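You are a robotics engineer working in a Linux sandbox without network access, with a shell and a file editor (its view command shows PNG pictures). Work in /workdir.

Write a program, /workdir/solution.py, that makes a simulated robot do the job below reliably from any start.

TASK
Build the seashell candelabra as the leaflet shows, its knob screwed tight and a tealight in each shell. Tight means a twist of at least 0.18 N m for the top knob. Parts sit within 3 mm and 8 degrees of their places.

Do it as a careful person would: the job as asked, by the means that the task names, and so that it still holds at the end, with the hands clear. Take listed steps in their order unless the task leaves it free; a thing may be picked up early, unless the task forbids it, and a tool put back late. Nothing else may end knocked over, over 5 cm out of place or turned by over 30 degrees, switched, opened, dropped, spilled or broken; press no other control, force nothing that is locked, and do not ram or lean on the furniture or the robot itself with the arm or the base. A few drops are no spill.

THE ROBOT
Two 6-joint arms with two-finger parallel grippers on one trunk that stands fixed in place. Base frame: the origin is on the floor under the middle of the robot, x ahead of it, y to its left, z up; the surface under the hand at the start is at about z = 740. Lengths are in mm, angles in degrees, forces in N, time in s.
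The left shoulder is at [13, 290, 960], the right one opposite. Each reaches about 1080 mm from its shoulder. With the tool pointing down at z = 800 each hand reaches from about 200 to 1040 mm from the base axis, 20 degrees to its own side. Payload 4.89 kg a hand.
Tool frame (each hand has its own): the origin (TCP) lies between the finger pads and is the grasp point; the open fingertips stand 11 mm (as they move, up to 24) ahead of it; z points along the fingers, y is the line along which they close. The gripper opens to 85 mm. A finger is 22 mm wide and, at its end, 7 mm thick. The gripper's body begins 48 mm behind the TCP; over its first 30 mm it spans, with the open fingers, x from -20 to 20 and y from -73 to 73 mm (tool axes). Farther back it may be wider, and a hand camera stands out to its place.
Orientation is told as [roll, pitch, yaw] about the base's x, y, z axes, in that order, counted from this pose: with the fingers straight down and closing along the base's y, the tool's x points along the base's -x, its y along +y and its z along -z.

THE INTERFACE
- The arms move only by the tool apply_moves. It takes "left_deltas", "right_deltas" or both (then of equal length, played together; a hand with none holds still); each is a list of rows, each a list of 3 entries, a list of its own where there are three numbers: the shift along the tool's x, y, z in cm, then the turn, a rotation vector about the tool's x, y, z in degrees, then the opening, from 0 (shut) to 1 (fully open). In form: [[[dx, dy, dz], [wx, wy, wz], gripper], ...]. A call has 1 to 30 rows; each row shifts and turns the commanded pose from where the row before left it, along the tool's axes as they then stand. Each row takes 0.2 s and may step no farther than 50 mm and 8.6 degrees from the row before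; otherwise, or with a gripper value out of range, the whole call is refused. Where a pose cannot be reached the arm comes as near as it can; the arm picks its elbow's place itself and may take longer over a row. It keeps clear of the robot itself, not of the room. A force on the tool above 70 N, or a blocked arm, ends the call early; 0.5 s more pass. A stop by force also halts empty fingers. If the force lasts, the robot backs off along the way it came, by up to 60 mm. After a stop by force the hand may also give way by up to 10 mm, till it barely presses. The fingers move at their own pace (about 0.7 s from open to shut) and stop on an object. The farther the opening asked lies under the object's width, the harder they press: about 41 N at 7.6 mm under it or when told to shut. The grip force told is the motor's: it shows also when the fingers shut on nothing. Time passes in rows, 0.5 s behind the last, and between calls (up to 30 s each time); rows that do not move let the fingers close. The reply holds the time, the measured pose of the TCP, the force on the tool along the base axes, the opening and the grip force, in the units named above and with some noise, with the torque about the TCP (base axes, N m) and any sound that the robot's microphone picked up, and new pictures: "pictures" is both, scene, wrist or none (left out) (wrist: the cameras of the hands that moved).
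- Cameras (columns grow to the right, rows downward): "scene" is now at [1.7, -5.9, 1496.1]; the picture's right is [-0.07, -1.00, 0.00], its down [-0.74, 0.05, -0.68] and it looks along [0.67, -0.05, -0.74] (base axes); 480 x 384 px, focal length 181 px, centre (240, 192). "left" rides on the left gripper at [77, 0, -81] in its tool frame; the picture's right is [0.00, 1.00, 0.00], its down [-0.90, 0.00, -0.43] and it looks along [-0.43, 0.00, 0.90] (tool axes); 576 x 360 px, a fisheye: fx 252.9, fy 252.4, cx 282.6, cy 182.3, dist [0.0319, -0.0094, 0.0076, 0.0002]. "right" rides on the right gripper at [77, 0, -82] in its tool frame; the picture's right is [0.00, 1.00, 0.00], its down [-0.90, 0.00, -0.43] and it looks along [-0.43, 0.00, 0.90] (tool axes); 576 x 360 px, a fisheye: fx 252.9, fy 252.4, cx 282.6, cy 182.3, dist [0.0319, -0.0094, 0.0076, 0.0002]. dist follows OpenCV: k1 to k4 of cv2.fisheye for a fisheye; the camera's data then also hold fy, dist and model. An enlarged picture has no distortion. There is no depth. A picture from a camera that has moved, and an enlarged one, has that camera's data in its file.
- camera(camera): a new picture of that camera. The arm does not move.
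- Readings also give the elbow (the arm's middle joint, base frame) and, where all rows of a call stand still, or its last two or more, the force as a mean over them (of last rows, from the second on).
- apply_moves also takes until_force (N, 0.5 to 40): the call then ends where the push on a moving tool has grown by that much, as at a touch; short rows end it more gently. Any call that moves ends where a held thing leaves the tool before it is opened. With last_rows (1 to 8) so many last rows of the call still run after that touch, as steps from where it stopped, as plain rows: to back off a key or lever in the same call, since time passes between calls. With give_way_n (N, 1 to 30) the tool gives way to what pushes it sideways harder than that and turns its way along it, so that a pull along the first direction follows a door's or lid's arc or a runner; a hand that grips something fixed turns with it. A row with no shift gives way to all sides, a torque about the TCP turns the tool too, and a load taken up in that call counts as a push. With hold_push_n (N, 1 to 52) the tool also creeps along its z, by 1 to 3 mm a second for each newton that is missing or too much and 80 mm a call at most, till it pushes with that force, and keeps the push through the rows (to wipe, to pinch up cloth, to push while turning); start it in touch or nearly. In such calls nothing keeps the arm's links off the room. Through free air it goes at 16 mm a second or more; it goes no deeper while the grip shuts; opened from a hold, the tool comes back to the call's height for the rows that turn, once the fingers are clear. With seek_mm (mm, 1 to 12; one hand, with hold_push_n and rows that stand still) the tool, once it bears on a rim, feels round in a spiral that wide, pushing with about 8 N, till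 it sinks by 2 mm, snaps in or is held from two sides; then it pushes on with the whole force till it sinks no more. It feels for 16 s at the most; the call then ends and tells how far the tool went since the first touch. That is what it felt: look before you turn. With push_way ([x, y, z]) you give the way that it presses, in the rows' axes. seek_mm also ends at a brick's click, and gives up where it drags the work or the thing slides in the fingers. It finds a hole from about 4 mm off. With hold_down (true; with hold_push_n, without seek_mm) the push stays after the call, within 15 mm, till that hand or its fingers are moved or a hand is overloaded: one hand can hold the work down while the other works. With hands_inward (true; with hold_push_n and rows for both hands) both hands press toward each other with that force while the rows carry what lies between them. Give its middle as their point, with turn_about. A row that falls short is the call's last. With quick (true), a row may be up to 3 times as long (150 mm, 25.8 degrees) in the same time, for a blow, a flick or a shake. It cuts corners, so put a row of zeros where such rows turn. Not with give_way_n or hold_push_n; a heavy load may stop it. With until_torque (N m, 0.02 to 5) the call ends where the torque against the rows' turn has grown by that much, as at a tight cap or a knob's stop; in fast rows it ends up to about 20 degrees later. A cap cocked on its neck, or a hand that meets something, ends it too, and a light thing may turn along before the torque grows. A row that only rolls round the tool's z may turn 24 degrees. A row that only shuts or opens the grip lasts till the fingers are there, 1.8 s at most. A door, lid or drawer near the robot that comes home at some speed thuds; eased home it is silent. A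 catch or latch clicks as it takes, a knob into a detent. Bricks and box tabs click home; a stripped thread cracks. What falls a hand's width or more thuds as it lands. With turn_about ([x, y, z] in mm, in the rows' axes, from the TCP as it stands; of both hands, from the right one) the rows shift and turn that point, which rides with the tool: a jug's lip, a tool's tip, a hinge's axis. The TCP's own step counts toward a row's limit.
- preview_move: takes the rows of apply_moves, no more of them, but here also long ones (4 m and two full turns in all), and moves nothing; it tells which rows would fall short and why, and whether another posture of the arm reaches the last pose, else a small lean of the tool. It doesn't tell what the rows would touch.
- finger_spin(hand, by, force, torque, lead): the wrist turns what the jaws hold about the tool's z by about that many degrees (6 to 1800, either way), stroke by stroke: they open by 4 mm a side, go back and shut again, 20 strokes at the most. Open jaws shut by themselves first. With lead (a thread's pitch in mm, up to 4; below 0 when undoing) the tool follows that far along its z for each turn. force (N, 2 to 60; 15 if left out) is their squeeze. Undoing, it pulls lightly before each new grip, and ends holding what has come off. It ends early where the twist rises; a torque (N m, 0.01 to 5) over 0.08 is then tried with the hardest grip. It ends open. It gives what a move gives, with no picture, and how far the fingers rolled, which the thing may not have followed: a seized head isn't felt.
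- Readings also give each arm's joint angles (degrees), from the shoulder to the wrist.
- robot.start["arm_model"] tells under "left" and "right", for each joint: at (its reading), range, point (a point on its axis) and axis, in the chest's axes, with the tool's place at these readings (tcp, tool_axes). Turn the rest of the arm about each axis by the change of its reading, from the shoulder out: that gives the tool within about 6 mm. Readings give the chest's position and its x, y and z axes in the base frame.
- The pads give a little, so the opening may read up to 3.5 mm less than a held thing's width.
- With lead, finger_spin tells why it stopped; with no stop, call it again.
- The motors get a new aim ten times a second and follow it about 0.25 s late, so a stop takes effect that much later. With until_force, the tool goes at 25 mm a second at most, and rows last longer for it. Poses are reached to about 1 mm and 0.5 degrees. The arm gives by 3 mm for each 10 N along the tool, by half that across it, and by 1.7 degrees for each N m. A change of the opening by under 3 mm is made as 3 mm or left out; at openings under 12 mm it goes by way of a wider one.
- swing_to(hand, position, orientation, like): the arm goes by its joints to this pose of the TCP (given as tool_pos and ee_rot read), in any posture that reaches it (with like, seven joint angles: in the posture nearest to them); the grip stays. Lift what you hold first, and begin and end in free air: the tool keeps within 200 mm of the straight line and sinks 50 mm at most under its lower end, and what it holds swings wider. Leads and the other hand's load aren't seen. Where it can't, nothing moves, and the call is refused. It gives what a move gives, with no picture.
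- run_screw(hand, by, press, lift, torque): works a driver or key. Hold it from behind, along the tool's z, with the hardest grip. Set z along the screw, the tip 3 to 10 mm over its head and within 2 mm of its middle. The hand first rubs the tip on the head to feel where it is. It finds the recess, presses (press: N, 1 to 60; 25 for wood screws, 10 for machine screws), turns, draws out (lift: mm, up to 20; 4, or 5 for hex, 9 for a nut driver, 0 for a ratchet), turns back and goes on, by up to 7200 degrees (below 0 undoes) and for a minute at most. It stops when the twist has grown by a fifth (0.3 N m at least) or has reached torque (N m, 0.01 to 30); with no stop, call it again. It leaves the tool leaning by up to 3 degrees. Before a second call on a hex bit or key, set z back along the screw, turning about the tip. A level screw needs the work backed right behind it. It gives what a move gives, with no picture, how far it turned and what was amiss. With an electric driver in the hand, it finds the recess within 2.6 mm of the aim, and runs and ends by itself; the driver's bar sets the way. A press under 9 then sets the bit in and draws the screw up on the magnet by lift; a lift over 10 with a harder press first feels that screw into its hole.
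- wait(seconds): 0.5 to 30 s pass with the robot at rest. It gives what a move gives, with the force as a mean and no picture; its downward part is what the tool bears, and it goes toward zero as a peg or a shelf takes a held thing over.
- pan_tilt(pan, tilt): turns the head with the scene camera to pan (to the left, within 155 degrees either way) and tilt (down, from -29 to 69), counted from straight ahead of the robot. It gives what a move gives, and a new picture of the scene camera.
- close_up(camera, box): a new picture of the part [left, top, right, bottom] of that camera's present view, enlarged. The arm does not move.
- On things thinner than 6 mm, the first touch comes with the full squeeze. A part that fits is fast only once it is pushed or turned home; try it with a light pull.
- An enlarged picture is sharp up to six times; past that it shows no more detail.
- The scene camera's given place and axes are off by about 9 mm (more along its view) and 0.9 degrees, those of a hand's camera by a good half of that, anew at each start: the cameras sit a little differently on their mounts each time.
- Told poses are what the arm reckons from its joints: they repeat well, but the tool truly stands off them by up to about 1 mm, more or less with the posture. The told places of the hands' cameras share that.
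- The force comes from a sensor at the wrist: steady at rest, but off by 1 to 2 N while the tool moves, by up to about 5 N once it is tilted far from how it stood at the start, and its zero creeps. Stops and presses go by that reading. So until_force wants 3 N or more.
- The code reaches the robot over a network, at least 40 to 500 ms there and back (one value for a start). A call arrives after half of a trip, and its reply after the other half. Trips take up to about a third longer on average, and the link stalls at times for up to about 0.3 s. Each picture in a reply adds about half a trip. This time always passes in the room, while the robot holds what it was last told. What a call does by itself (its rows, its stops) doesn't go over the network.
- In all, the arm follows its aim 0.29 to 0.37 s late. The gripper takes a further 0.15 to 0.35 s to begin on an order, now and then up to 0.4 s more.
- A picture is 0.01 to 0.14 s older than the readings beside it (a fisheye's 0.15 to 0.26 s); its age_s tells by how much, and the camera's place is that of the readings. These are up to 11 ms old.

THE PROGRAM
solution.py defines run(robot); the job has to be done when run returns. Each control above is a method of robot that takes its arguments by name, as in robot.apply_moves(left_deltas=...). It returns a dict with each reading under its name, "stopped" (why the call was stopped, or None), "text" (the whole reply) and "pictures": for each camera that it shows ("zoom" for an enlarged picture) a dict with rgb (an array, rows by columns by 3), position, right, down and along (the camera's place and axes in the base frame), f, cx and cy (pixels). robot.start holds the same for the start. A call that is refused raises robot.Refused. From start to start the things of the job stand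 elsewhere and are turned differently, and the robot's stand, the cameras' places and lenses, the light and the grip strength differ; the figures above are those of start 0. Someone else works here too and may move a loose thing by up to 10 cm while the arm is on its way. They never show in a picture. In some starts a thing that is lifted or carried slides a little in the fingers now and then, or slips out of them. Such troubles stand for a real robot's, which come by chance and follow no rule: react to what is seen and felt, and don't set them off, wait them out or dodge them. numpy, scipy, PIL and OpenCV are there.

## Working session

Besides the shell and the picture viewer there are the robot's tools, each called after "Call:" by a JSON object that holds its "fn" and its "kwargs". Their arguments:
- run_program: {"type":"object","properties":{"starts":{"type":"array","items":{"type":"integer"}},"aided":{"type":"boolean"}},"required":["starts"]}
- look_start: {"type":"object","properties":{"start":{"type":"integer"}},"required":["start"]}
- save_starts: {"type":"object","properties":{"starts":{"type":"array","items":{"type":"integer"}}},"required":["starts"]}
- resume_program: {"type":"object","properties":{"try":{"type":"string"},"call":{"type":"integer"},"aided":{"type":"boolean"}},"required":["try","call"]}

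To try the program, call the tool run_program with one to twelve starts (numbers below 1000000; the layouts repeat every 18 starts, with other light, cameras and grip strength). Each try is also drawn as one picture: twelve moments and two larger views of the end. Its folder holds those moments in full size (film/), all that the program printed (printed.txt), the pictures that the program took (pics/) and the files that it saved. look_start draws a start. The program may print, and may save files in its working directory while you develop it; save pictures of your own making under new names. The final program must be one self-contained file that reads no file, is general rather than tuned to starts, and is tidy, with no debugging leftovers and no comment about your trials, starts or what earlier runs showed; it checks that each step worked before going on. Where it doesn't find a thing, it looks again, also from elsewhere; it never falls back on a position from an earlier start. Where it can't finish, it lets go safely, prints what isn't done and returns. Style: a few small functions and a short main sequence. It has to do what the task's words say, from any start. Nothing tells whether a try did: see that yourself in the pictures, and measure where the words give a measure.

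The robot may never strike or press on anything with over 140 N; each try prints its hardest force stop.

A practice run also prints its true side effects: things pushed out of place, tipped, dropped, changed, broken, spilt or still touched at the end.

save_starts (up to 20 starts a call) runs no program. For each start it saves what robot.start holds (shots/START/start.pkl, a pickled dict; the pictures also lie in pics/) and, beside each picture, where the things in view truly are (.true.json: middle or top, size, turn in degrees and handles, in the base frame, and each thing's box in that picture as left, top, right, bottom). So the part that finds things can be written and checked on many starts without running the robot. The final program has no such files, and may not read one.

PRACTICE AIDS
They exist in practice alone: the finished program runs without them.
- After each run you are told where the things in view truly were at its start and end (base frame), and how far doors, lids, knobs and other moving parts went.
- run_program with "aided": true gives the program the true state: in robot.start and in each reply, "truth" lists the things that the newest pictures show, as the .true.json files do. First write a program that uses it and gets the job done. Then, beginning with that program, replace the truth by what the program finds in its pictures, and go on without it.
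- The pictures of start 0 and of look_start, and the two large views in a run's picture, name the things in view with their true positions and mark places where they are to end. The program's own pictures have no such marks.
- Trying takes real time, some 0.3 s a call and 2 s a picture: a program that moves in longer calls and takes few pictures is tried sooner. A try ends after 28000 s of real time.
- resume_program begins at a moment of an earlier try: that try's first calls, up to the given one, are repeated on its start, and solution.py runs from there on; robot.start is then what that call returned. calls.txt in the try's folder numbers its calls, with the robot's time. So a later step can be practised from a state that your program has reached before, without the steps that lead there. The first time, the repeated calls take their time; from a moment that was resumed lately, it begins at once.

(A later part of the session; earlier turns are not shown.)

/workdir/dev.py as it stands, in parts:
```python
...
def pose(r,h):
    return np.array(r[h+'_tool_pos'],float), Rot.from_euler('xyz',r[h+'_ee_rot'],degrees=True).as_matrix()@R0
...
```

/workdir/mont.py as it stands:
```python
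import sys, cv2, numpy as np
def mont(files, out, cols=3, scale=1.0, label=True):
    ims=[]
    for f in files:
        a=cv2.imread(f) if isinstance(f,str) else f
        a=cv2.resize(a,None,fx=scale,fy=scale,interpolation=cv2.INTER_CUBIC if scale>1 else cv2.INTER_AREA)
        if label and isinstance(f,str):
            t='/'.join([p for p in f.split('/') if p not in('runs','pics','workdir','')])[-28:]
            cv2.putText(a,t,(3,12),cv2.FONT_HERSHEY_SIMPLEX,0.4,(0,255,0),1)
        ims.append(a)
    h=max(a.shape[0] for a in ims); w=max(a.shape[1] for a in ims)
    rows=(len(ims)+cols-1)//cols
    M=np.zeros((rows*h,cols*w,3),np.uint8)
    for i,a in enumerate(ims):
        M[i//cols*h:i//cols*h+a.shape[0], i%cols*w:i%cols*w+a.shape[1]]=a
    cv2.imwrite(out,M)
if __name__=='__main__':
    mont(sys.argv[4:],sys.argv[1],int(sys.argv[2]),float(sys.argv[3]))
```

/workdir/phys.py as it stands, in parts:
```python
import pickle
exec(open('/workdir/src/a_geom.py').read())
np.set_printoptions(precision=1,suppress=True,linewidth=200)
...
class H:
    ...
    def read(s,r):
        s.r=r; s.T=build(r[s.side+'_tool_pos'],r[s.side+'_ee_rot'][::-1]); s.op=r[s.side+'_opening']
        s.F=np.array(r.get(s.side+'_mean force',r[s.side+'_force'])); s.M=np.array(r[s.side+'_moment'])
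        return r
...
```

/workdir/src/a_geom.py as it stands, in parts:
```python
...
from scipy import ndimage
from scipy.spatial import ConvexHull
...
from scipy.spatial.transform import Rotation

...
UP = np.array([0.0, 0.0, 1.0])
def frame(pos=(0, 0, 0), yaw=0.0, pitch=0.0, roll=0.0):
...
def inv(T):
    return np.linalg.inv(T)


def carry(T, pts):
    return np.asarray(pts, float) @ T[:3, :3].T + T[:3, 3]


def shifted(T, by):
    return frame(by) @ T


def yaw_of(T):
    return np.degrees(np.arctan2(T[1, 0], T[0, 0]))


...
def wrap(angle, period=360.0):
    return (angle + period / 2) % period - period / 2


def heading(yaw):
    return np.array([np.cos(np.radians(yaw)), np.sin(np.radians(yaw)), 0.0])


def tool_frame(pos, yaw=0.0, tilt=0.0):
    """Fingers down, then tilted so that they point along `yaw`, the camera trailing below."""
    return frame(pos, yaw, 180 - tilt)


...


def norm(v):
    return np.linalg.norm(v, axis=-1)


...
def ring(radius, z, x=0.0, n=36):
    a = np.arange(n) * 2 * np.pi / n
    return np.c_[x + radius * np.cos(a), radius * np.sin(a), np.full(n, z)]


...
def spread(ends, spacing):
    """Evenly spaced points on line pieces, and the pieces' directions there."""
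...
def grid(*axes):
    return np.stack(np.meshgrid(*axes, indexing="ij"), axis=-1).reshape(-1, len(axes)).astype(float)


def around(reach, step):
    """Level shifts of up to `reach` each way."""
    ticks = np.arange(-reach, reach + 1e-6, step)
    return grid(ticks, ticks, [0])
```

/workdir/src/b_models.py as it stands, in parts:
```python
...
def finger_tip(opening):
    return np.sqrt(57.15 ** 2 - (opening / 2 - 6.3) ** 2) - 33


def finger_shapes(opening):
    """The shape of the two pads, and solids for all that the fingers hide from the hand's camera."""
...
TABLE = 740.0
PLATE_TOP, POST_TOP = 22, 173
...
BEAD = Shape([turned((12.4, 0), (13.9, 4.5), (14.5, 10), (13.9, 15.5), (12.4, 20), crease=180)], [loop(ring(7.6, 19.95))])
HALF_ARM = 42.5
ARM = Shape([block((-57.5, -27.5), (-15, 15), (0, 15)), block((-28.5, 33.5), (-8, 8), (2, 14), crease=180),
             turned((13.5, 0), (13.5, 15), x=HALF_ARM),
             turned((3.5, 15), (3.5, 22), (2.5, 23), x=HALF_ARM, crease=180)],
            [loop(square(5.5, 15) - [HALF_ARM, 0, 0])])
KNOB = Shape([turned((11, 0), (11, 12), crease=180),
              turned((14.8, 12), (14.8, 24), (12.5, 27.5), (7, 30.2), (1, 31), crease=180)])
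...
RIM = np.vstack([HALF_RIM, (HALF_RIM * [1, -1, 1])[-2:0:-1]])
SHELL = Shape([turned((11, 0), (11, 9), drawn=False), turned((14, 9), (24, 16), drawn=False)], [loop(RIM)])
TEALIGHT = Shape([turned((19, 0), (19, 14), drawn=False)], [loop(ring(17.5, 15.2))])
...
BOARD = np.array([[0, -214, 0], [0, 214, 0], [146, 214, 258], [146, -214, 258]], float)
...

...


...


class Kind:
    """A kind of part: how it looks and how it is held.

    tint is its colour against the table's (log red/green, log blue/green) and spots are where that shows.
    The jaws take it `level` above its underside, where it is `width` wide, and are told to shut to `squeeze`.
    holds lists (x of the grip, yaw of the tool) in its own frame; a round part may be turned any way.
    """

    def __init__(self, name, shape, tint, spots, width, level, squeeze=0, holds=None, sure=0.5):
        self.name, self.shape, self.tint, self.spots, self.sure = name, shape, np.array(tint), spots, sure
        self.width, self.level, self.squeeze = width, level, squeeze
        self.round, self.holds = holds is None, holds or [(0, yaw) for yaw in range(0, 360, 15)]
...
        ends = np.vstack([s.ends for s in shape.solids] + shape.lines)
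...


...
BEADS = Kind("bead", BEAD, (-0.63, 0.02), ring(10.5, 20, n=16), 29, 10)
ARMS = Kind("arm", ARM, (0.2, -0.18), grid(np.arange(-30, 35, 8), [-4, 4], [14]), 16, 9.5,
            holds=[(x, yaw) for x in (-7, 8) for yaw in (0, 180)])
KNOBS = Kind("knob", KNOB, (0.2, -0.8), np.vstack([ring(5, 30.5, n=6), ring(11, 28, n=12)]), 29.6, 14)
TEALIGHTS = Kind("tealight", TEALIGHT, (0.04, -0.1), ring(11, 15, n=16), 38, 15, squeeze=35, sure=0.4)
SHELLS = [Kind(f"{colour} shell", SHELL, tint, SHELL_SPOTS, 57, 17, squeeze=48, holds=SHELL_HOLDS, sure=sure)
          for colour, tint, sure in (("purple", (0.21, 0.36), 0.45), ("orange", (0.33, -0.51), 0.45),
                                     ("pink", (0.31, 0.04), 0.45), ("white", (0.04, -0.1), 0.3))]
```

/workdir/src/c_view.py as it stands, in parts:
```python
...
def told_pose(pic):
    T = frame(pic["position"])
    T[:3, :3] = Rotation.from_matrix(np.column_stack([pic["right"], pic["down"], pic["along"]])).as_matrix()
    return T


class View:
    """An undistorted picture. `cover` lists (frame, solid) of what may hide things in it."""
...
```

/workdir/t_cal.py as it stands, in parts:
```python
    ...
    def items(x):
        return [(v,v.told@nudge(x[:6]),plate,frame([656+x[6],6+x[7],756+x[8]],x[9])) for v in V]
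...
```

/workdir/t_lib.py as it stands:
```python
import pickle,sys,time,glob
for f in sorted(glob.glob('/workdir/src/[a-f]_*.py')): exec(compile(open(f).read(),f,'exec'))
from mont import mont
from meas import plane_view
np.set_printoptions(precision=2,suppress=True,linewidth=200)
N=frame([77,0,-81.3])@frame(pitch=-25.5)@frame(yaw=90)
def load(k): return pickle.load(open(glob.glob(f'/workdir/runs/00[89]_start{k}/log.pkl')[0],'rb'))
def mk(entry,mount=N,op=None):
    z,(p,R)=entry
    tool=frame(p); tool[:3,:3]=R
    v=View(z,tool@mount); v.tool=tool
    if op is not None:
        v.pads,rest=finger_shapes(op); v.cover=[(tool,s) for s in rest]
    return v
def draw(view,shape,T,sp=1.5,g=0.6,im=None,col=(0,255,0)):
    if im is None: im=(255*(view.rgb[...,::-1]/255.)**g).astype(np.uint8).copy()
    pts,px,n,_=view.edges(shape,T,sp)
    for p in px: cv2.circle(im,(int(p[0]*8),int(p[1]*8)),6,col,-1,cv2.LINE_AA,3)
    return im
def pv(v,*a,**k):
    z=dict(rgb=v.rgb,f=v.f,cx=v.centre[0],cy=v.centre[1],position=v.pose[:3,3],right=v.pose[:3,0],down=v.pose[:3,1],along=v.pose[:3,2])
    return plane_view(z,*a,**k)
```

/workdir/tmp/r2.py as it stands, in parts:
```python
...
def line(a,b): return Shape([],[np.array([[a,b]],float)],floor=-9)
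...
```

```bash
cd /workdir
cat > src/d_plan.py <<'E'


# ---------------------------------------------------------------- what the arms can reach without touching anything

class Trouble(Exception):
    """A step that did not work."""


LEAST_ROOM = 4.0


def arm_posture(sign, T):
    """The arm's azimuth, its spare reach and spheres (x, y, z, r) along it; None where it cannot take the pose."""
    foot = np.array([60, 420 * sign, 960])
    wrist = T[:3, 3] - 242 * T[:3, 2] - foot
    if norm(wrist[:2]) < 250:
        return None
    azimuth = np.degrees(np.arctan2(wrist[1], wrist[0]) + sign * np.arcsin(134 / norm(wrist[:2])))
    inward = heading(azimuth - 90 * sign)
    axis = sign * np.cross(inward, T[:3, 2])
    axis /= norm(axis)
    end = wrist - 100 * axis - 134 * inward
    span = norm(end)
    if span > 813 or T[:3, 0] @ axis > np.cos(np.radians(11)):
        return None
    rise = np.arctan2(end[2], end @ heading(azimuth)) + np.arccos((425 ** 2 + span ** 2 - 392 ** 2) / (850 * span))
    elbow = 425 * (np.cos(rise) * heading(azimuth) + np.sin(rise) * UP)
    t = np.linspace(0, 1, 5)[:, None]
    centres = np.vstack([t * elbow + 138 * inward, elbow + t * (end - elbow) + 7 * inward,
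                         end + (147 * t - 13) * inward, wrist + (120 * t - 100) * axis])
    return azimuth, 813 - span, np.c_[foot + centres, [58] * 6 + [44] * 14]


def hand_boxes(width):
    """Boxes (low corner, high corner) that fill the tool's +y half."""
    tip, half = finger_tip(width), width / 2
    return np.array([[[-11, half, tip - 18], [11, half + 12, tip - 2]], [[-16, half - 3, -48], [16, half + 28, tip - 18]],
                     [[-20, -9, -78], [20, half + 45, -48]], [[-55, -9, -290], [40, 42, -78]],
                     [[40, -9, -115], [97, 16, -79]]])


def box_distance(pts, low, high):
    return norm(np.maximum(np.maximum(low - pts, pts - high), 0))


class Space:
    """The free space for one hand, given points on all the things that it must not touch."""

    def __init__(self, hand, other, table, pts):
        self.sign, self.pts, self.other = hand.sign, pts, other.spheres()
        self.low = np.array([-np.inf, table[1, 3] - 558, TABLE + 5])
        self.high = np.array([table[0, 3] + 385, table[1, 3] + 650, np.inf])

    def room(self, T, width, load=None):
        """The least distance of arm, hand and load (points in the tool's frame) from anything; -1 if out of reach."""
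        posture = arm_posture(self.sign, T)
        if posture is None:
            return -1
        centres, radii, boxes = posture[2][:, :3], posture[2][:, 3], hand_boxes(width)
        hull = carry(T, HAND_CORNERS)
        gaps = [(centres[5:] - radii[5:, None] - self.low).min(), (self.high - centres - radii[:, None]).min(),
                (hull - self.low).min(), (self.high - hull).min(),
                (cdist(centres, self.other[:, :3]) - radii[:, None] - self.other[:, 3]).min() - 15,
                (cdist(hull, self.other[:, :3]) - self.other[:, 3]).min() - 30,
                (cdist(centres[7:], self.pts) - radii[7:, None]).min() - 10]
        near = carry(inv(T), self.pts)
        near = near[norm(near - [0, 0, -110]) < 220]
        if len(near) and load is not None:
            gaps.append(box_distance(near, load.min(axis=0), load.max(axis=0)).min())
        if len(near):
            near[:, 1] = np.abs(near[:, 1])
            gaps.append(box_distance(near[:, None], boxes[:, 0], boxes[:, 1]).min())
        return min(gaps)

    def between(self, A, B, step=45, turn=7.5):
        """Poses that lead from A to B, turning the way that the wrist can."""
        ends = []
        for T in (A, B):
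            posture, (yaw, tilt) = arm_posture(self.sign, T), tool_angles(T)
            azimuth = posture[0] if posture else azimuth_to(self.sign, T[:3, 3])
            ends.append(np.r_[T[:3, 3], azimuth + wrap(yaw - azimuth), tilt])
        change = ends[1] - ends[0]
        count = int(max(norm(change[:3]) / step, norm(change[3:]) / turn)) + 1
        return [tool_frame(p[:3], *p[3:]) for p in np.linspace(*ends, count + 1)[1:]]

    def raised(self, T, height):
        """The pose at this height or higher, drawn back toward the arm's foot as far as its reach requires."""
        T = shifted(T, max(height - T[2, 3], 0) * UP)
        for _ in range(25):
            if arm_posture(self.sign, T) is None:
                T = shifted(T, -10 * heading(azimuth_to(self.sign, T[:3, 3])))
        return T

    def route(self, A, B, width, load=None):
        """Poses for a free way from A to B."""
        least = min(self.room(A, width, load), self.room(B, width, load), 15) - 1
        for height in TABLE + np.array([0, 160, 245, 300, 350]):
            height = max(height, min(A[2, 3], B[2, 3]))
            for via in ([], [tool_frame([520, 150 * self.sign, height])]):
                stops = [A, self.raised(A, height), *via, self.raised(B, height), B]
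                legs = [leg for leg in zip(stops, stops[1:]) if not np.allclose(*leg)]
                if all(self.room(T, width, load) >= least for leg in legs for T in self.between(*leg, 15, 6)):
                    return [T for leg in legs for T in self.between(*leg)]
        raise Trouble("there is no free way for the arm")


HAND_CORNERS = np.vstack([grid([-20, 20], [-73, 73], [-48, -78]), grid([-55, 40], [-42, 42], [-78, -180]),
                          grid([97], [-16, 16], [-79, -115])])


def azimuth_to(sign, point):
    return np.degrees(np.arctan2(point[1] - 420 * sign, point[0] - 60))


def grip_frame(kind, hold, tilt):
    """The tool's frame in the part's, with the pads' lowest corner on the part's sides."""
    contact = np.array([7 * np.sin(np.radians(tilt)), 0, finger_tip(kind.width) - 5.6])
    return tool_frame([hold[0], 0, kind.level], hold[1], tilt) @ frame(-contact)


def strain(space, tool, width, rise):
    """How awkward it is to come down to this pose from `rise` above it; infinite if it cannot be done."""
    room = np.inf
    for height in (rise, 0, rise / 3):
        room = min(room, space.room(shifted(tool, height * UP), width))
        if room < LEAST_ROOM:
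            return np.inf
    spare = arm_posture(space.sign, shifted(tool, rise * UP))[1]
    return max(16 - room, 0) / 2 + max(40 - spare, 0) / 15 + abs(wrap(tool_angles(tool)[0])) / 150


def grips(spaces, kind, T, rise, tilts):
    """The ways to hold a part at T, as {(hand, hold, tilt): (strain, the tool's frame in the part's)}.

    A round part may be turned in the job, so only its best hold is listed, as None.
    """
    found = {}
    for hand, space in spaces.items():
        for tilt in tilts:
            for hold in kind.holds:
                grip, key = grip_frame(kind, hold, tilt), (hand, None if kind.round else hold, tilt)
                cost = strain(space, T @ grip, kind.width + JAW_PLAY, rise) + abs(tilt) / 20 + kind.holds.index(hold) * kind.fussy
                if cost < found.get(key, (np.inf,))[0]:
                    found[key] = cost, grip
    return found


JAW_PLAY = 16
E
python3 - <<'E'
s=open('/workdir/src/a_geom.py').read()
s=s.replace("from scipy.spatial import ConvexHull\n","from scipy.spatial import ConvexHull\nfrom scipy.spatial.distance import cdist\n")
s=s.replace("def norm(v):",'''def tool_angles(T):
    yaw = np.degrees(np.arctan2(-T[0, 1], T[1, 1]))
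    return yaw, np.degrees(np.arctan2(T[:3, 2] @ heading(yaw), -T[2, 2]))


def norm(v):''')
open('/workdir/src/a_geom.py','w').write(s)
s=open('/workdir/src/b_models.py').read()
s=s.replace("        ends = np.vstack([s.ends","        self.fussy = 0 if self.round else 0.25\n        ends = np.vstack([s.ends")
s=s.replace("self.cloud = np.vstack([spread(ends, 8)[0], spots])","self.cloud = thinned(np.vstack([spread(ends, 2)[0], spots]), 5)")
s=s.replace("class Kind:",'''def thinned(pts, spacing):
    return pts[np.unique(np.round(pts / spacing), axis=0, return_index=True)[1]]


BASE_CLOUD = np.vstack([around(75, 12.5) + PLATE_TOP * UP, grid([-5, 5], [-5, 5], np.arange(25, 160, 8)), ring(3, 173, n=4)])
LEAFLET_CLOUD = np.vstack([np.linspace(*BOARD[:2], 25) + up for up in np.linspace([-8, 0, 0], [140, 0, 266], 18)]) * [1, 1.03, 1]


class Kind:''')
open('/workdir/src/b_models.py','w').write(s)
E
cat > tmp/p1.py <<'E'
import sys; sys.path.insert(0,'/workdir')
from t_lib import *
KINDS={k.name:k for k in [BEADS,ARMS,KNOBS,TEALIGHTS]+SHELLS}
print({n:len(k.cloud) for n,k in KINDS.items()})
class H:
    def __init__(s,sign): s.sign=sign
    def spheres(s): return arm_posture(s.sign,tool_frame([400,300*s.sign,1230]))[2]
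    def __repr__(s): return 'L' if s.sign>0 else 'R'
Lh,Rh=H(1),H(-1)
print(arm_posture(1,tool_frame([551.6,97.8,1065.4]))[2][[0,4,5,9,14,18]])
TILTS=(0,20,30,40,-20,-35)
for k in map(int,sys.argv[1:]):
    T,F,B,keep=pickle.load(open(f'tmp/survey{k}.pkl','rb')); L=load(k); B=frame(B[:3,3],wrap(yaw_of(B),90))
    loose=[]
    for name,n in [('bead',4),('arm',4),('knob',1),('tealight',4)]+[(s.name,1) for s in SHELLS]:
        for s,nm,P in [r for r in keep if r[1]==name][:n]:
            t=min(L['truth'],key=lambda t:norm(np.array(t['centre'][:2])-P[:2,3]))
            loose.append((KINDS[nm],P if KINDS[nm].round else frame(P[:3,3],t['yaw'])))
    steps=[]
    for i in range(4): steps+=[(BEADS,frame([0,0,22+35*i]),188-22-35*i),(ARMS,frame([0,0,42+35*i],180+90*i)@frame([42.5,0,0]),188-42-35*i)]
    steps.append((KNOBS,frame([0,0,162]),26))
    for i in range(4): steps.append((SHELLS[i],frame([0,0,57+35*i],180+90*i)@frame([85,0,0]),70))
    for i in range(4): steps.append((TEALIGHTS,frame([0,0,70+35*i],180+90*i)@frame([85,0,0]),55))
    done=[]; line=[]; t0=time.time()
    def spaces(but):
        pts=np.vstack([carry(B,BASE_CLOUD),carry(F,LEAFLET_CLOUD)]+[carry(P,kd.cloud) for kd,P in loose+done if P is not but])
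        return {Lh:Space(Lh,Rh,T,pts),Rh:Space(Rh,Lh,T,pts)}
    for kind,S,rise in steps:
        G=B@S; place=grips(spaces(None),kind,G,rise,(0,) if kind is KNOBS else TILTS)
        best=(np.inf,None,None); 
        for i,(kd,P) in enumerate(loose):
            if kd is not kind: continue
            pick=grips(spaces(P),kind,P,70,TILTS)
            if not pick: line.append(f'NOPICK({P[0,3]:.0f},{P[1,3]:.0f})')
            best=min([best,(99,i,None)]+[(pick[q][0]+place[q][0],i,q) for q in pick if q in place],key=lambda r:r[0])
        c,i,q=best
        line.append(kind.name[:3]+':'+('NOPLACE' if not place else 'RESTAGE' if q is None else f'{q[0]}{q[2]}/{c:.0f}'))
        loose.pop(i); done.append((kind,G))
    print(k,B[:2,3],round(yaw_of(B)),round(time.time()-t0),'s',' '.join(line),flush=True)
E
export OMP_NUM_THREADS=1 OPENBLAS_NUM_THREADS=1; (python3 tmp/p1.py 0 1 2 3 4 5 6 7 8 > tmp/o1.txt &  python3 tmp/p1.py 9 10 11 12 13 14 15 16 17 > tmp/o2.txt; wait); cat tmp/o1.txt; tail -9 tmp/o2.txt
```

```text
{'bead': 120, 'arm': 222, 'knob': 139, 'tealight': 36, 'purple shell': 78, 'orange shell': 78, 'pink shell': 78, 'white shell': 78}
[[  12.66  290.37  960.     58.  ]
 [  93.79  260.74 1376.13   58.  ]
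 [ 138.73  383.79 1376.13   58.  ]
 [ 501.24  251.4  1307.4    44.  ]
 [ 457.67  132.11 1307.4    44.  ]
 [ 542.21  101.23 1307.4    44.  ]]
0 [656.   6.] 0 13 s bea:L40/9 arm:L20/4 bea:L40/8 arm:L-20/3 bea:L30/7 arm:L0/1 bea:L0/3 arm:R0/3 kno:L0/1 pur:RESTAGE ora:L0/2 pin:R-20/5 whi:R0/3 tea:R0/4 tea:R0/4 tea:R0/4 tea:R20/8
1 [678. -26.] 3 14 s bea:L40/9 arm:L20/4 bea:L40/8 arm:R-20/3 bea:L30/7 arm:L0/0 bea:L0/2 arm:L0/1 kno:L0/3 pur:L0/4 ora:R0/3 pin:R0/0 whi:L0/2 tea:R0/5 tea:R-20/8 tea:R20/8 tea:R40/10
2 [553. -87.] -6 17 s bea:L40/9 arm:L20/4 bea:L-35/7 arm:L-20/3 bea:L30/7 arm:L0/1 bea:L0/3 arm:L0/2 kno:L0/1 pur:R0/3 ora:L0/4 pin:R0/1 whi:R0/2 tea:R0/4 tea:R0/4 tea:R0/4 tea:L0/7
3 [860.  11.] -17 13 s bea:L40/9 arm:L20/4 bea:L40/8 arm:R0/9 bea:R30/7 arm:L20/7 bea:L40/9 arm:RESTAGE kno:NOPLACE pur:R0/5 ora:R0/8 pin:RESTAGE whi:R40/16 tea:L0/4 tea:R0/4 tea:R30/9 tea:R30/9
4 [ 616. -110.] 0 14 s bea:L40/9 arm:L20/4 bea:R-35/7 arm:R-20/3 bea:L30/7 arm:L0/0 bea:L0/3 arm:L0/1 kno:L0/1 pur:R-20/5 ora:R0/3 pin:R0/0 whi:R0/1 tea:R0/4 tea:R0/4 tea:R0/4 tea:R30/9
5 [835.  29.] -6 8 s bea:L40/9 arm:L20/4 bea:L40/8 arm:R40/6 bea:L30/7 arm:L20/8 bea:L0/4 arm:L40/9 kno:RESTAGE pur:R-20/5 ora:R0/3 pin:L20/4 whi:L20/4 tea:R0/4 tea:R0/4 tea:R30/9 tea:R30/9
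6 [635. -25.] -6 13 s bea:L40/9 arm:L30/4 bea:L40/8 arm:L-20/3 bea:L30/7 arm:L0/1 bea:L0/3 arm:L20/4 kno:L0/4 pur:L0/4 ora:R0/3 pin:R0/0 whi:R0/1 tea:R0/4 tea:R20/8 tea:R20/8 tea:R30/16
7 [394. -36.] 1 16 s bea:L40/9 arm:L20/4 bea:L-35/7 arm:L-20/3 bea:L30/7 arm:L0/0 bea:L0/2 arm:L0/1 kno:L0/1 pur:L20/5 ora:R-20/4 pin:R20/6 whi:L0/2 tea:R0/4 tea:L0/4 tea:R-20/8 tea:R30/9
8 [605. -13.] 3 13 s bea:L40/9 arm:L20/4 bea:L-35/7 arm:L-20/3 bea:L30/8 arm:L0/0 bea:L0/5 arm:L0/1 kno:RESTAGE pur:R0/8 ora:R0/3 pin:L0/0 whi:L0/1 tea:R0/4 tea:R20/8 tea:R30/9 tea:R30/9
9 [654. -16.] -4 15 s bea:L40/9 arm:L20/4 bea:L40/8 arm:L-20/3 bea:L30/7 arm:L0/1 bea:L0/4 arm:L0/1 kno:RESTAGE pur:R0/5 ora:L0/3 pin:L0/1 whi:L0/1 tea:R0/4 tea:L0/4 tea:R0/4 tea:R20/8
10 [726. -73.] -12 11 s bea:L40/9 arm:L20/4 bea:L40/8 arm:L0/4 bea:L30/7 arm:L0/1 bea:L0/3 arm:L0/1 kno:R0/1 pur:RESTAGE ora:R0/2 pin:R-20/4 whi:R0/2 tea:R0/4 tea:R0/5 tea:R0/6 tea:R30/9
11 [790.  55.] -23 17 s bea:L40/9 NOPICK(996,293) arm:L20/4 bea:L40/8 NOPICK(996,293) arm:L-20/3 bea:L30/7 NOPICK(996,293) arm:L0/1 bea:L0/3 NOPICK(996,293) arm:RESTAGE kno:L0/1 pur:R0/4 ora:L0/3 pin:L20/3 whi:L0/1 tea:R0/4 tea:R0/4 tea:R20/7 tea:R20/9
12 [ 742. -121.] -16 14 s bea:L40/9 arm:L20/4 bea:L40/8 arm:R-20/3 bea:L30/7 arm:R0/2 bea:L0/6 arm:L0/2 kno:R0/1 pur:R0/4 ora:R0/3 pin:R0/1 whi:RESTAGE tea:R0/4 tea:R20/8 tea:R20/8 tea:R30/9
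13 [807. -14.] -15 9 s bea:L40/9 arm:L20/4 bea:L40/8 arm:R-20/3 bea:R30/7 arm:L20/7 bea:L0/4 arm:L0/2 kno:L0/2 pur:R0/4 ora:R0/3 pin:RESTAGE whi:R20/3 tea:L0/4 tea:R20/8 tea:R30/9 tea:R20/10
14 [783.  -1.] -1 12 s bea:L40/9 arm:L20/4 bea:L40/8 arm:L0/4 bea:L30/7 arm:L0/2 bea:L0/2 arm:L20/6 kno:L0/2 pur:R-20/6 ora:R0/3 pin:RESTAGE whi:R20/3 tea:R0/4 tea:R0/4 tea:L20/7 tea:R20/8
15 [ 582. -100.] -9 14 s bea:L40/9 arm:L20/4 bea:L40/8 arm:L-20/3 bea:L30/7 arm:L0/0 bea:L0/3 arm:L0/2 kno:R0/1 pur:L0/4 ora:R0/3 pin:R0/0 whi:R20/3 tea:R0/4 tea:R0/4 tea:R20/7 tea:R30/9
16 [462. -15.] 18 16 s bea:L40/9 arm:L20/4 bea:L-35/8 arm:L-20/3 bea:L30/8 arm:L0/1 bea:L0/3 arm:L0/1 kno:L0/1 pur:L0/4 ora:L0/2 pin:R0/1 whi:R0/3 tea:L0/4 tea:L0/4 tea:R-20/7 tea:R-20/8
17 [744. -27.] 7 13 s bea:L40/9 arm:L20/4 bea:L40/8 arm:L0/4 bea:L30/7 arm:L0/0 bea:L0/3 arm:L0/5 kno:L0/1 pur:L0/3 ora:R0/3 pin:R0/2 whi:L0/8 tea:L0/4 tea:R0/4 tea:R20/8 tea:R20/8
```

```bash
cd /workdir && python3 - <<'E'
s=open('src/b_models.py').read()
old=s[s.index('class Kind:'):]
new='''Hold = namedtuple("Hold", "x yaw width cost")


class Kind:
    """A kind of part: how it looks and how it is held.

    tint is its colour against the table's (log red/green, log blue/green), spots are where that shows, and
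    a match of `sure` counts as seen. The jaws take it `level` above its underside, at one of the holds
    (a round part has only a width), and are told to shut to `squeeze`.
    """

    def __init__(self, name, shape, tint, spots, level, holds, squeeze=0, sure=0.5):
        self.name, self.shape, self.tint, self.spots = name, shape, np.array(tint), spots
        self.level, self.squeeze, self.sure, self.round = level, squeeze, sure, np.isscalar(holds)
        self.holds = [Hold(0, yaw, holds, 0) for yaw in range(0, 360, 15)] if self.round else holds
        ends = np.vstack([s.ends for s in shape.solids] + shape.lines)
        self.cloud = thinned(np.vstack([spread(ends, 2)[0], spots]), 6)


def both_ways(*holds):
    return [Hold(x, yaw + side, width, cost) for x, yaw, width, cost in holds for side in (0, 180)]


ARM_HOLDS = both_ways((-7, 0, 16, 0), (8, 0, 16, 1.5), (HALF_ARM, 20, 27, 50), (HALF_ARM, -20, 27, 50))
SHELL_HOLDS = both_ways((0, 0, 57, 0), (3, 90, 55, 2), *[(0, yaw, 57, abs(yaw) / 10) for yaw in (-40, -20, 20, 40)])
SHELL_SPOTS = np.vstack([ring(12, 14, n=8), RIM * [0.82, 0.82, 0.92]])
WHITE = (0.04, -0.1)

BEADS = Kind("bead", BEAD, (-0.63, 0.02), ring(10.5, 20, n=16), 10, 29)
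ARMS = Kind("arm", ARM, (0.2, -0.18), grid(np.arange(-30, 35, 8), [-4, 4], [14]), 9.5, ARM_HOLDS, sure=0.45)
KNOBS = Kind("knob", KNOB, (0.2, -0.8), np.vstack([ring(5, 30.5, n=6), ring(11, 28, n=12)]), 14, 29.6)
TEALIGHTS = Kind("tealight", TEALIGHT, WHITE, ring(11, 15, n=16), 15, 38, squeeze=35)
SHELLS = [Kind(f"{colour} shell", SHELL, tint, SHELL_SPOTS, 17, SHELL_HOLDS, squeeze=48, sure=sure)
          for colour, tint, sure in (("purple", (0.21, 0.36), 0.5), ("orange", (0.33, -0.51), 0.5),
                                     ("pink", (0.31, 0.04), 0.5), ("white", WHITE, 0.3))]


# ---------------------------------------------------------------- the leaflet's steps (in the base's frame)

Part = namedtuple("Part", "kind T")
Step = namedtuple("Step", "kind seat drop support")


def leaflet_steps():
    """Each part with its seat, how far it slides down into it, and the earlier step that carries it."""
    stack, shells, lights = [], [], []
    for i, shell in enumerate(SHELLS):
        foot = frame([0, 0, PLATE_TOP + 35 * i], 180 + 90 * i)
        stack += [Step(BEADS, foot, POST_TOP - foot[2, 3], None),
                  Step(ARMS, foot @ frame([HALF_ARM, 0, 20]), POST_TOP - foot[2, 3] - 20, None)]
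        shells.append(Step(shell, foot @ frame([2 * HALF_ARM, 0, 35]), 8, 2 * i + 1))
        lights.append(Step(TEALIGHTS, foot @ frame([2 * HALF_ARM, 0, 48]), 7, 9 + i))
    return stack + [Step(KNOBS, frame([0, 0, PLATE_TOP + 140]), POST_TOP - PLATE_TOP - 140, None)] + shells + lights


STEPS = leaflet_steps()
'''
open('src/b_models.py','w').write(s.replace(old,new))
s=open('src/a_geom.py').read()
open('src/a_geom.py','w').write("from collections import namedtuple\n\n"+s)

s=open('src/d_plan.py').read()
s=s.replace('''    def room(self, T, width, load=None):
        """The least distance of arm, hand and load (points in the tool's frame) from anything; -1 if out of reach."""
        posture = arm_posture(self.sign, T)
        if posture is None:
            return -1
''','''    def gaps(self, T, width, load=None):
        """How far the pieces of arm, hand and load (points in the tool's frame) are from anything."""
        posture = arm_posture(self.sign, T)
        if posture is None:
            return np.array([-1])
''')
s=s.replace('''            gaps.append(box_distance(near[:, None], boxes[:, 0], boxes[:, 1]).min())
        return min(gaps)
''','''            gaps.extend(box_distance(near[:, None], boxes[:, 0], boxes[:, 1]).min(axis=0))
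        return np.array(gaps)
''')
s=s.replace("least = min(self.room(A, width, load), self.room(B, width, load), 15) - 1","least = min(*self.gaps(A, width, load), *self.gaps(B, width, load), 15) - 1")
s=s.replace("if all(self.room(T, width, load) >= least for","if all(self.gaps(T, width, load).min() >= least for")
old=s[s.index('def grip_frame'):]
new='''def grip_frame(kind, hold, tilt):
    """The tool's frame in the part's, with the pads' lowest corner on the part's sides."""
    contact = np.array([7 * np.sin(np.radians(tilt)), 0, finger_tip(hold.width) - 5.6])
    return tool_frame([hold.x, 0, kind.level], hold.yaw, tilt) @ frame(-contact)


def strain(space, tool, width, rise):
    """How awkward it is to come down to this pose from `rise` above it; infinite if it cannot be done."""
    cramp = 0
    for height in (rise, 0, rise / 3):
        gaps = space.gaps(shifted(tool, height * UP), width + JAW_PLAY)
        if gaps.min() < LEAST_ROOM:
            return np.inf
        cramp = max(cramp, np.sum(np.maximum(16 - gaps, 0) ** 2) / 25)
    spare = arm_posture(space.sign, shifted(tool, rise * UP))[1]
    yaw, tilt = tool_angles(tool)
    return cramp + max(40 - spare, 0) / 15 + abs(yaw) / 150 + (tilt / 20 if tilt > 0 else -tilt / 8)


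Grip = namedtuple("Grip", "cost hand hold tilt")


def grips(spaces, kind, T, rise, tilts=(0, 20, 30, 40, -20, -35)):
    """The ways to hold a part at T, the easiest first."""
    found = [Grip(hold.cost + strain(space, T @ grip_frame(kind, hold, tilt), hold.width, rise), hand, hold, tilt)
             for hand, space in spaces.items() for tilt in tilts for hold in kind.holds]
    return sorted((g for g in found if g.cost < np.inf), key=lambda g: g.cost)


def best_pair(kind, picks, places):
    """The easiest pick that one of the places can follow without a new grip, and their cost."""
    pairs = [(a.cost + b.cost, a) for a in picks for b in places
             if (a.hand, a.tilt) == (b.hand, b.tilt) and (kind.round or a.hold == b.hold)]
    return min(pairs, key=lambda pair: pair[0], default=(np.inf, None))
'''
s=s.replace(old,new).replace("LEAST_ROOM = 4.0\n","LEAST_ROOM = 4.0\nJAW_PLAY = 16\n")
open('src/d_plan.py','w').write(s)
E
cat > src/e_hand.py <<'E'


# ---------------------------------------------------------------- a hand: moving, gripping, feeling, looking

class Hand:
    """One arm. `load` is the Part in its jaws, with its frame given in the tool's."""

    def __init__(self, robot, side):
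        self.robot, self.side, self.sign = robot, side, 1 if side == "left" else -1
        self.read(robot.start)
        pic = robot.start["pictures"][side]
        self.mount = inv(self.pose) @ told_pose(pic)
        self.f, self.centre, self.size = pic["f"], np.array([pic["cx"], pic["cy"]]), pic["rgb"].shape[1::-1]
        self.asked, self.load = 85, None

    def read(self, reply):
        side = self.side
        self.pose = frame(reply[f"{side}_tool_pos"], *reply[f"{side}_ee_rot"][::-1]) @ frame(pitch=180)
        self.force = np.array(reply.get(f"{side}_mean force", reply[f"{side}_force"]))
        self.opening = reply[f"{side}_opening"]
        return reply["stopped"]

    def spheres(self):
        arm = arm_posture(self.sign, self.pose)
        hand = np.c_[carry(self.pose, grid([0], [0], [-20, -100, -180])), [70] * 3]
        return np.vstack([hand, arm[2]]) if arm else hand

    def play(self, steps, still, **options):
        """Runs steps (frames, each in the one before) and then rows at rest; returns why it stopped, if it did."""
        rows = [[(D[:3, 3] / 10).tolist(), Rotation.from_matrix(D[:3, :3]).as_rotvec(degrees=True).tolist(), self.asked / 85]
                for D in list(steps) + [np.eye(4)] * still]
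        for first in range(0, len(rows), 30):
            stopped = self.read(self.robot.apply_moves(**{f"{self.side}_deltas": rows[first:first + 30]}, **options))
            if stopped:
                return stopped

    def follow(self, poses, **options):
        stopped = self.play([inv(A) @ B for A, B in zip([self.pose] + poses, poses)], 2, **options)
        if stopped or norm(self.pose[:3, 3] - poses[-1][:3, 3]) > 6:
            raise Trouble(f"the {self.side} hand did not arrive: {stopped or 'out of reach'}")

    def go(self, T, step=45, **options):
        self.follow(between(self.sign, self.pose, T, step), **options)

    def shift(self, by, step=45, **options):
        """Shifts the commanded pose along the base's axes; returns why it stopped, if it did."""
        count = int(norm(np.asarray(by)) / step) + 1
        return self.play([frame(self.pose[:3, :3].T @ by / count)] * count, 3, **options)

    def jaws(self, width):
        self.asked = float(np.clip(width, 0, 85))
        self.play([], 3)

    def look(self, pts, cover):
        """An enlarged picture that takes in these points."""
        q = carry(inv(self.pose @ self.mount), pts)
        off = norm(q[:, :2])[:, None] + 1e-6
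        px = self.centre + self.f * np.arctan2(off, q[:, 2:]) * q[:, :2] / off
        side = np.clip(np.ptp(px, axis=0).max() + 16, 100, 340)
        corner = np.clip((px.min(axis=0) + px.max(axis=0) - side) / 2, 0, np.array(self.size) - side)
        box = [int(v) for v in (*corner, *(corner.astype(int) + side))]
        pic = self.robot.close_up(camera=self.side, box=box)["pictures"]["zoom"]
        pads, fingers = finger_shapes(self.opening)
        view = View(pic, self.pose @ self.mount, list(cover) + [(self.pose, solid) for solid in fingers])
        view.tool, view.pads = self.pose, pads
        return view
E
python3 - <<'E'
s=open('/workdir/src/d_plan.py').read()
old=s[s.index('    def between('):s.index('    def route(')]
s=s.replace(old,'')
funcs='''def azimuth_to(sign, point):
    return np.degrees(np.arctan2(point[1] - 420 * sign, point[0] - 60))


def between(sign, A, B, step=45, turn=7.5):
    """Poses that lead from A to B, turning the way that the wrist can."""
    ends = []
    for T in (A, B):
        posture, (yaw, tilt) = arm_posture(sign, T), tool_angles(T)
        azimuth = posture[0] if posture else azimuth_to(sign, T[:3, 3])
        ends.append(np.r_[T[:3, 3], azimuth + wrap(yaw - azimuth), tilt])
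    change = ends[1] - ends[0]
    count = int(max(norm(change[:3]) / step, norm(change[3:]) / turn)) + 1
    return [tool_frame(p[:3], *p[3:]) for p in np.linspace(*ends, count + 1)[1:]]


def raised(sign, T, height):
    """The pose at this height or higher, drawn back toward the arm's foot as far as its reach requires."""
    T = shifted(T, max(height - T[2, 3], 0) * UP)
    for _ in range(25):
        if arm_posture(sign, T) is None:
            T = shifted(T, -10 * heading(azimuth_to(sign, T[:3, 3])))
    return T


'''
a=s.index('HAND_CORNERS = '); b=s.index('def grip_frame')
corners=s[a:s.index('def azimuth_to')]
s=s[:a]+s[b:]
s=s.replace('def hand_boxes',funcs+corners+'def hand_boxes')
s=s.replace('self.raised(','raised(self.sign, ').replace('self.between(','between(self.sign, ')
open('/workdir/src/d_plan.py','w').write(s)
E
grep -n "knob\|twist\|torque" runs/013_start0/printed.txt | head -20; ls runs/013_start0
```

```text
14: the twist at the wrist rose to the torque asked for
18: the twist at the wrist rose to the torque asked for
45:stopped: the twist at the wrist rose to the torque asked for
calls.txt
film
film.png
log.pkl
over.png
pics
printed.txt
solution.py
spin0.png
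spin1.png
spin2.png
spin3.png
stack.png
touch.png
```

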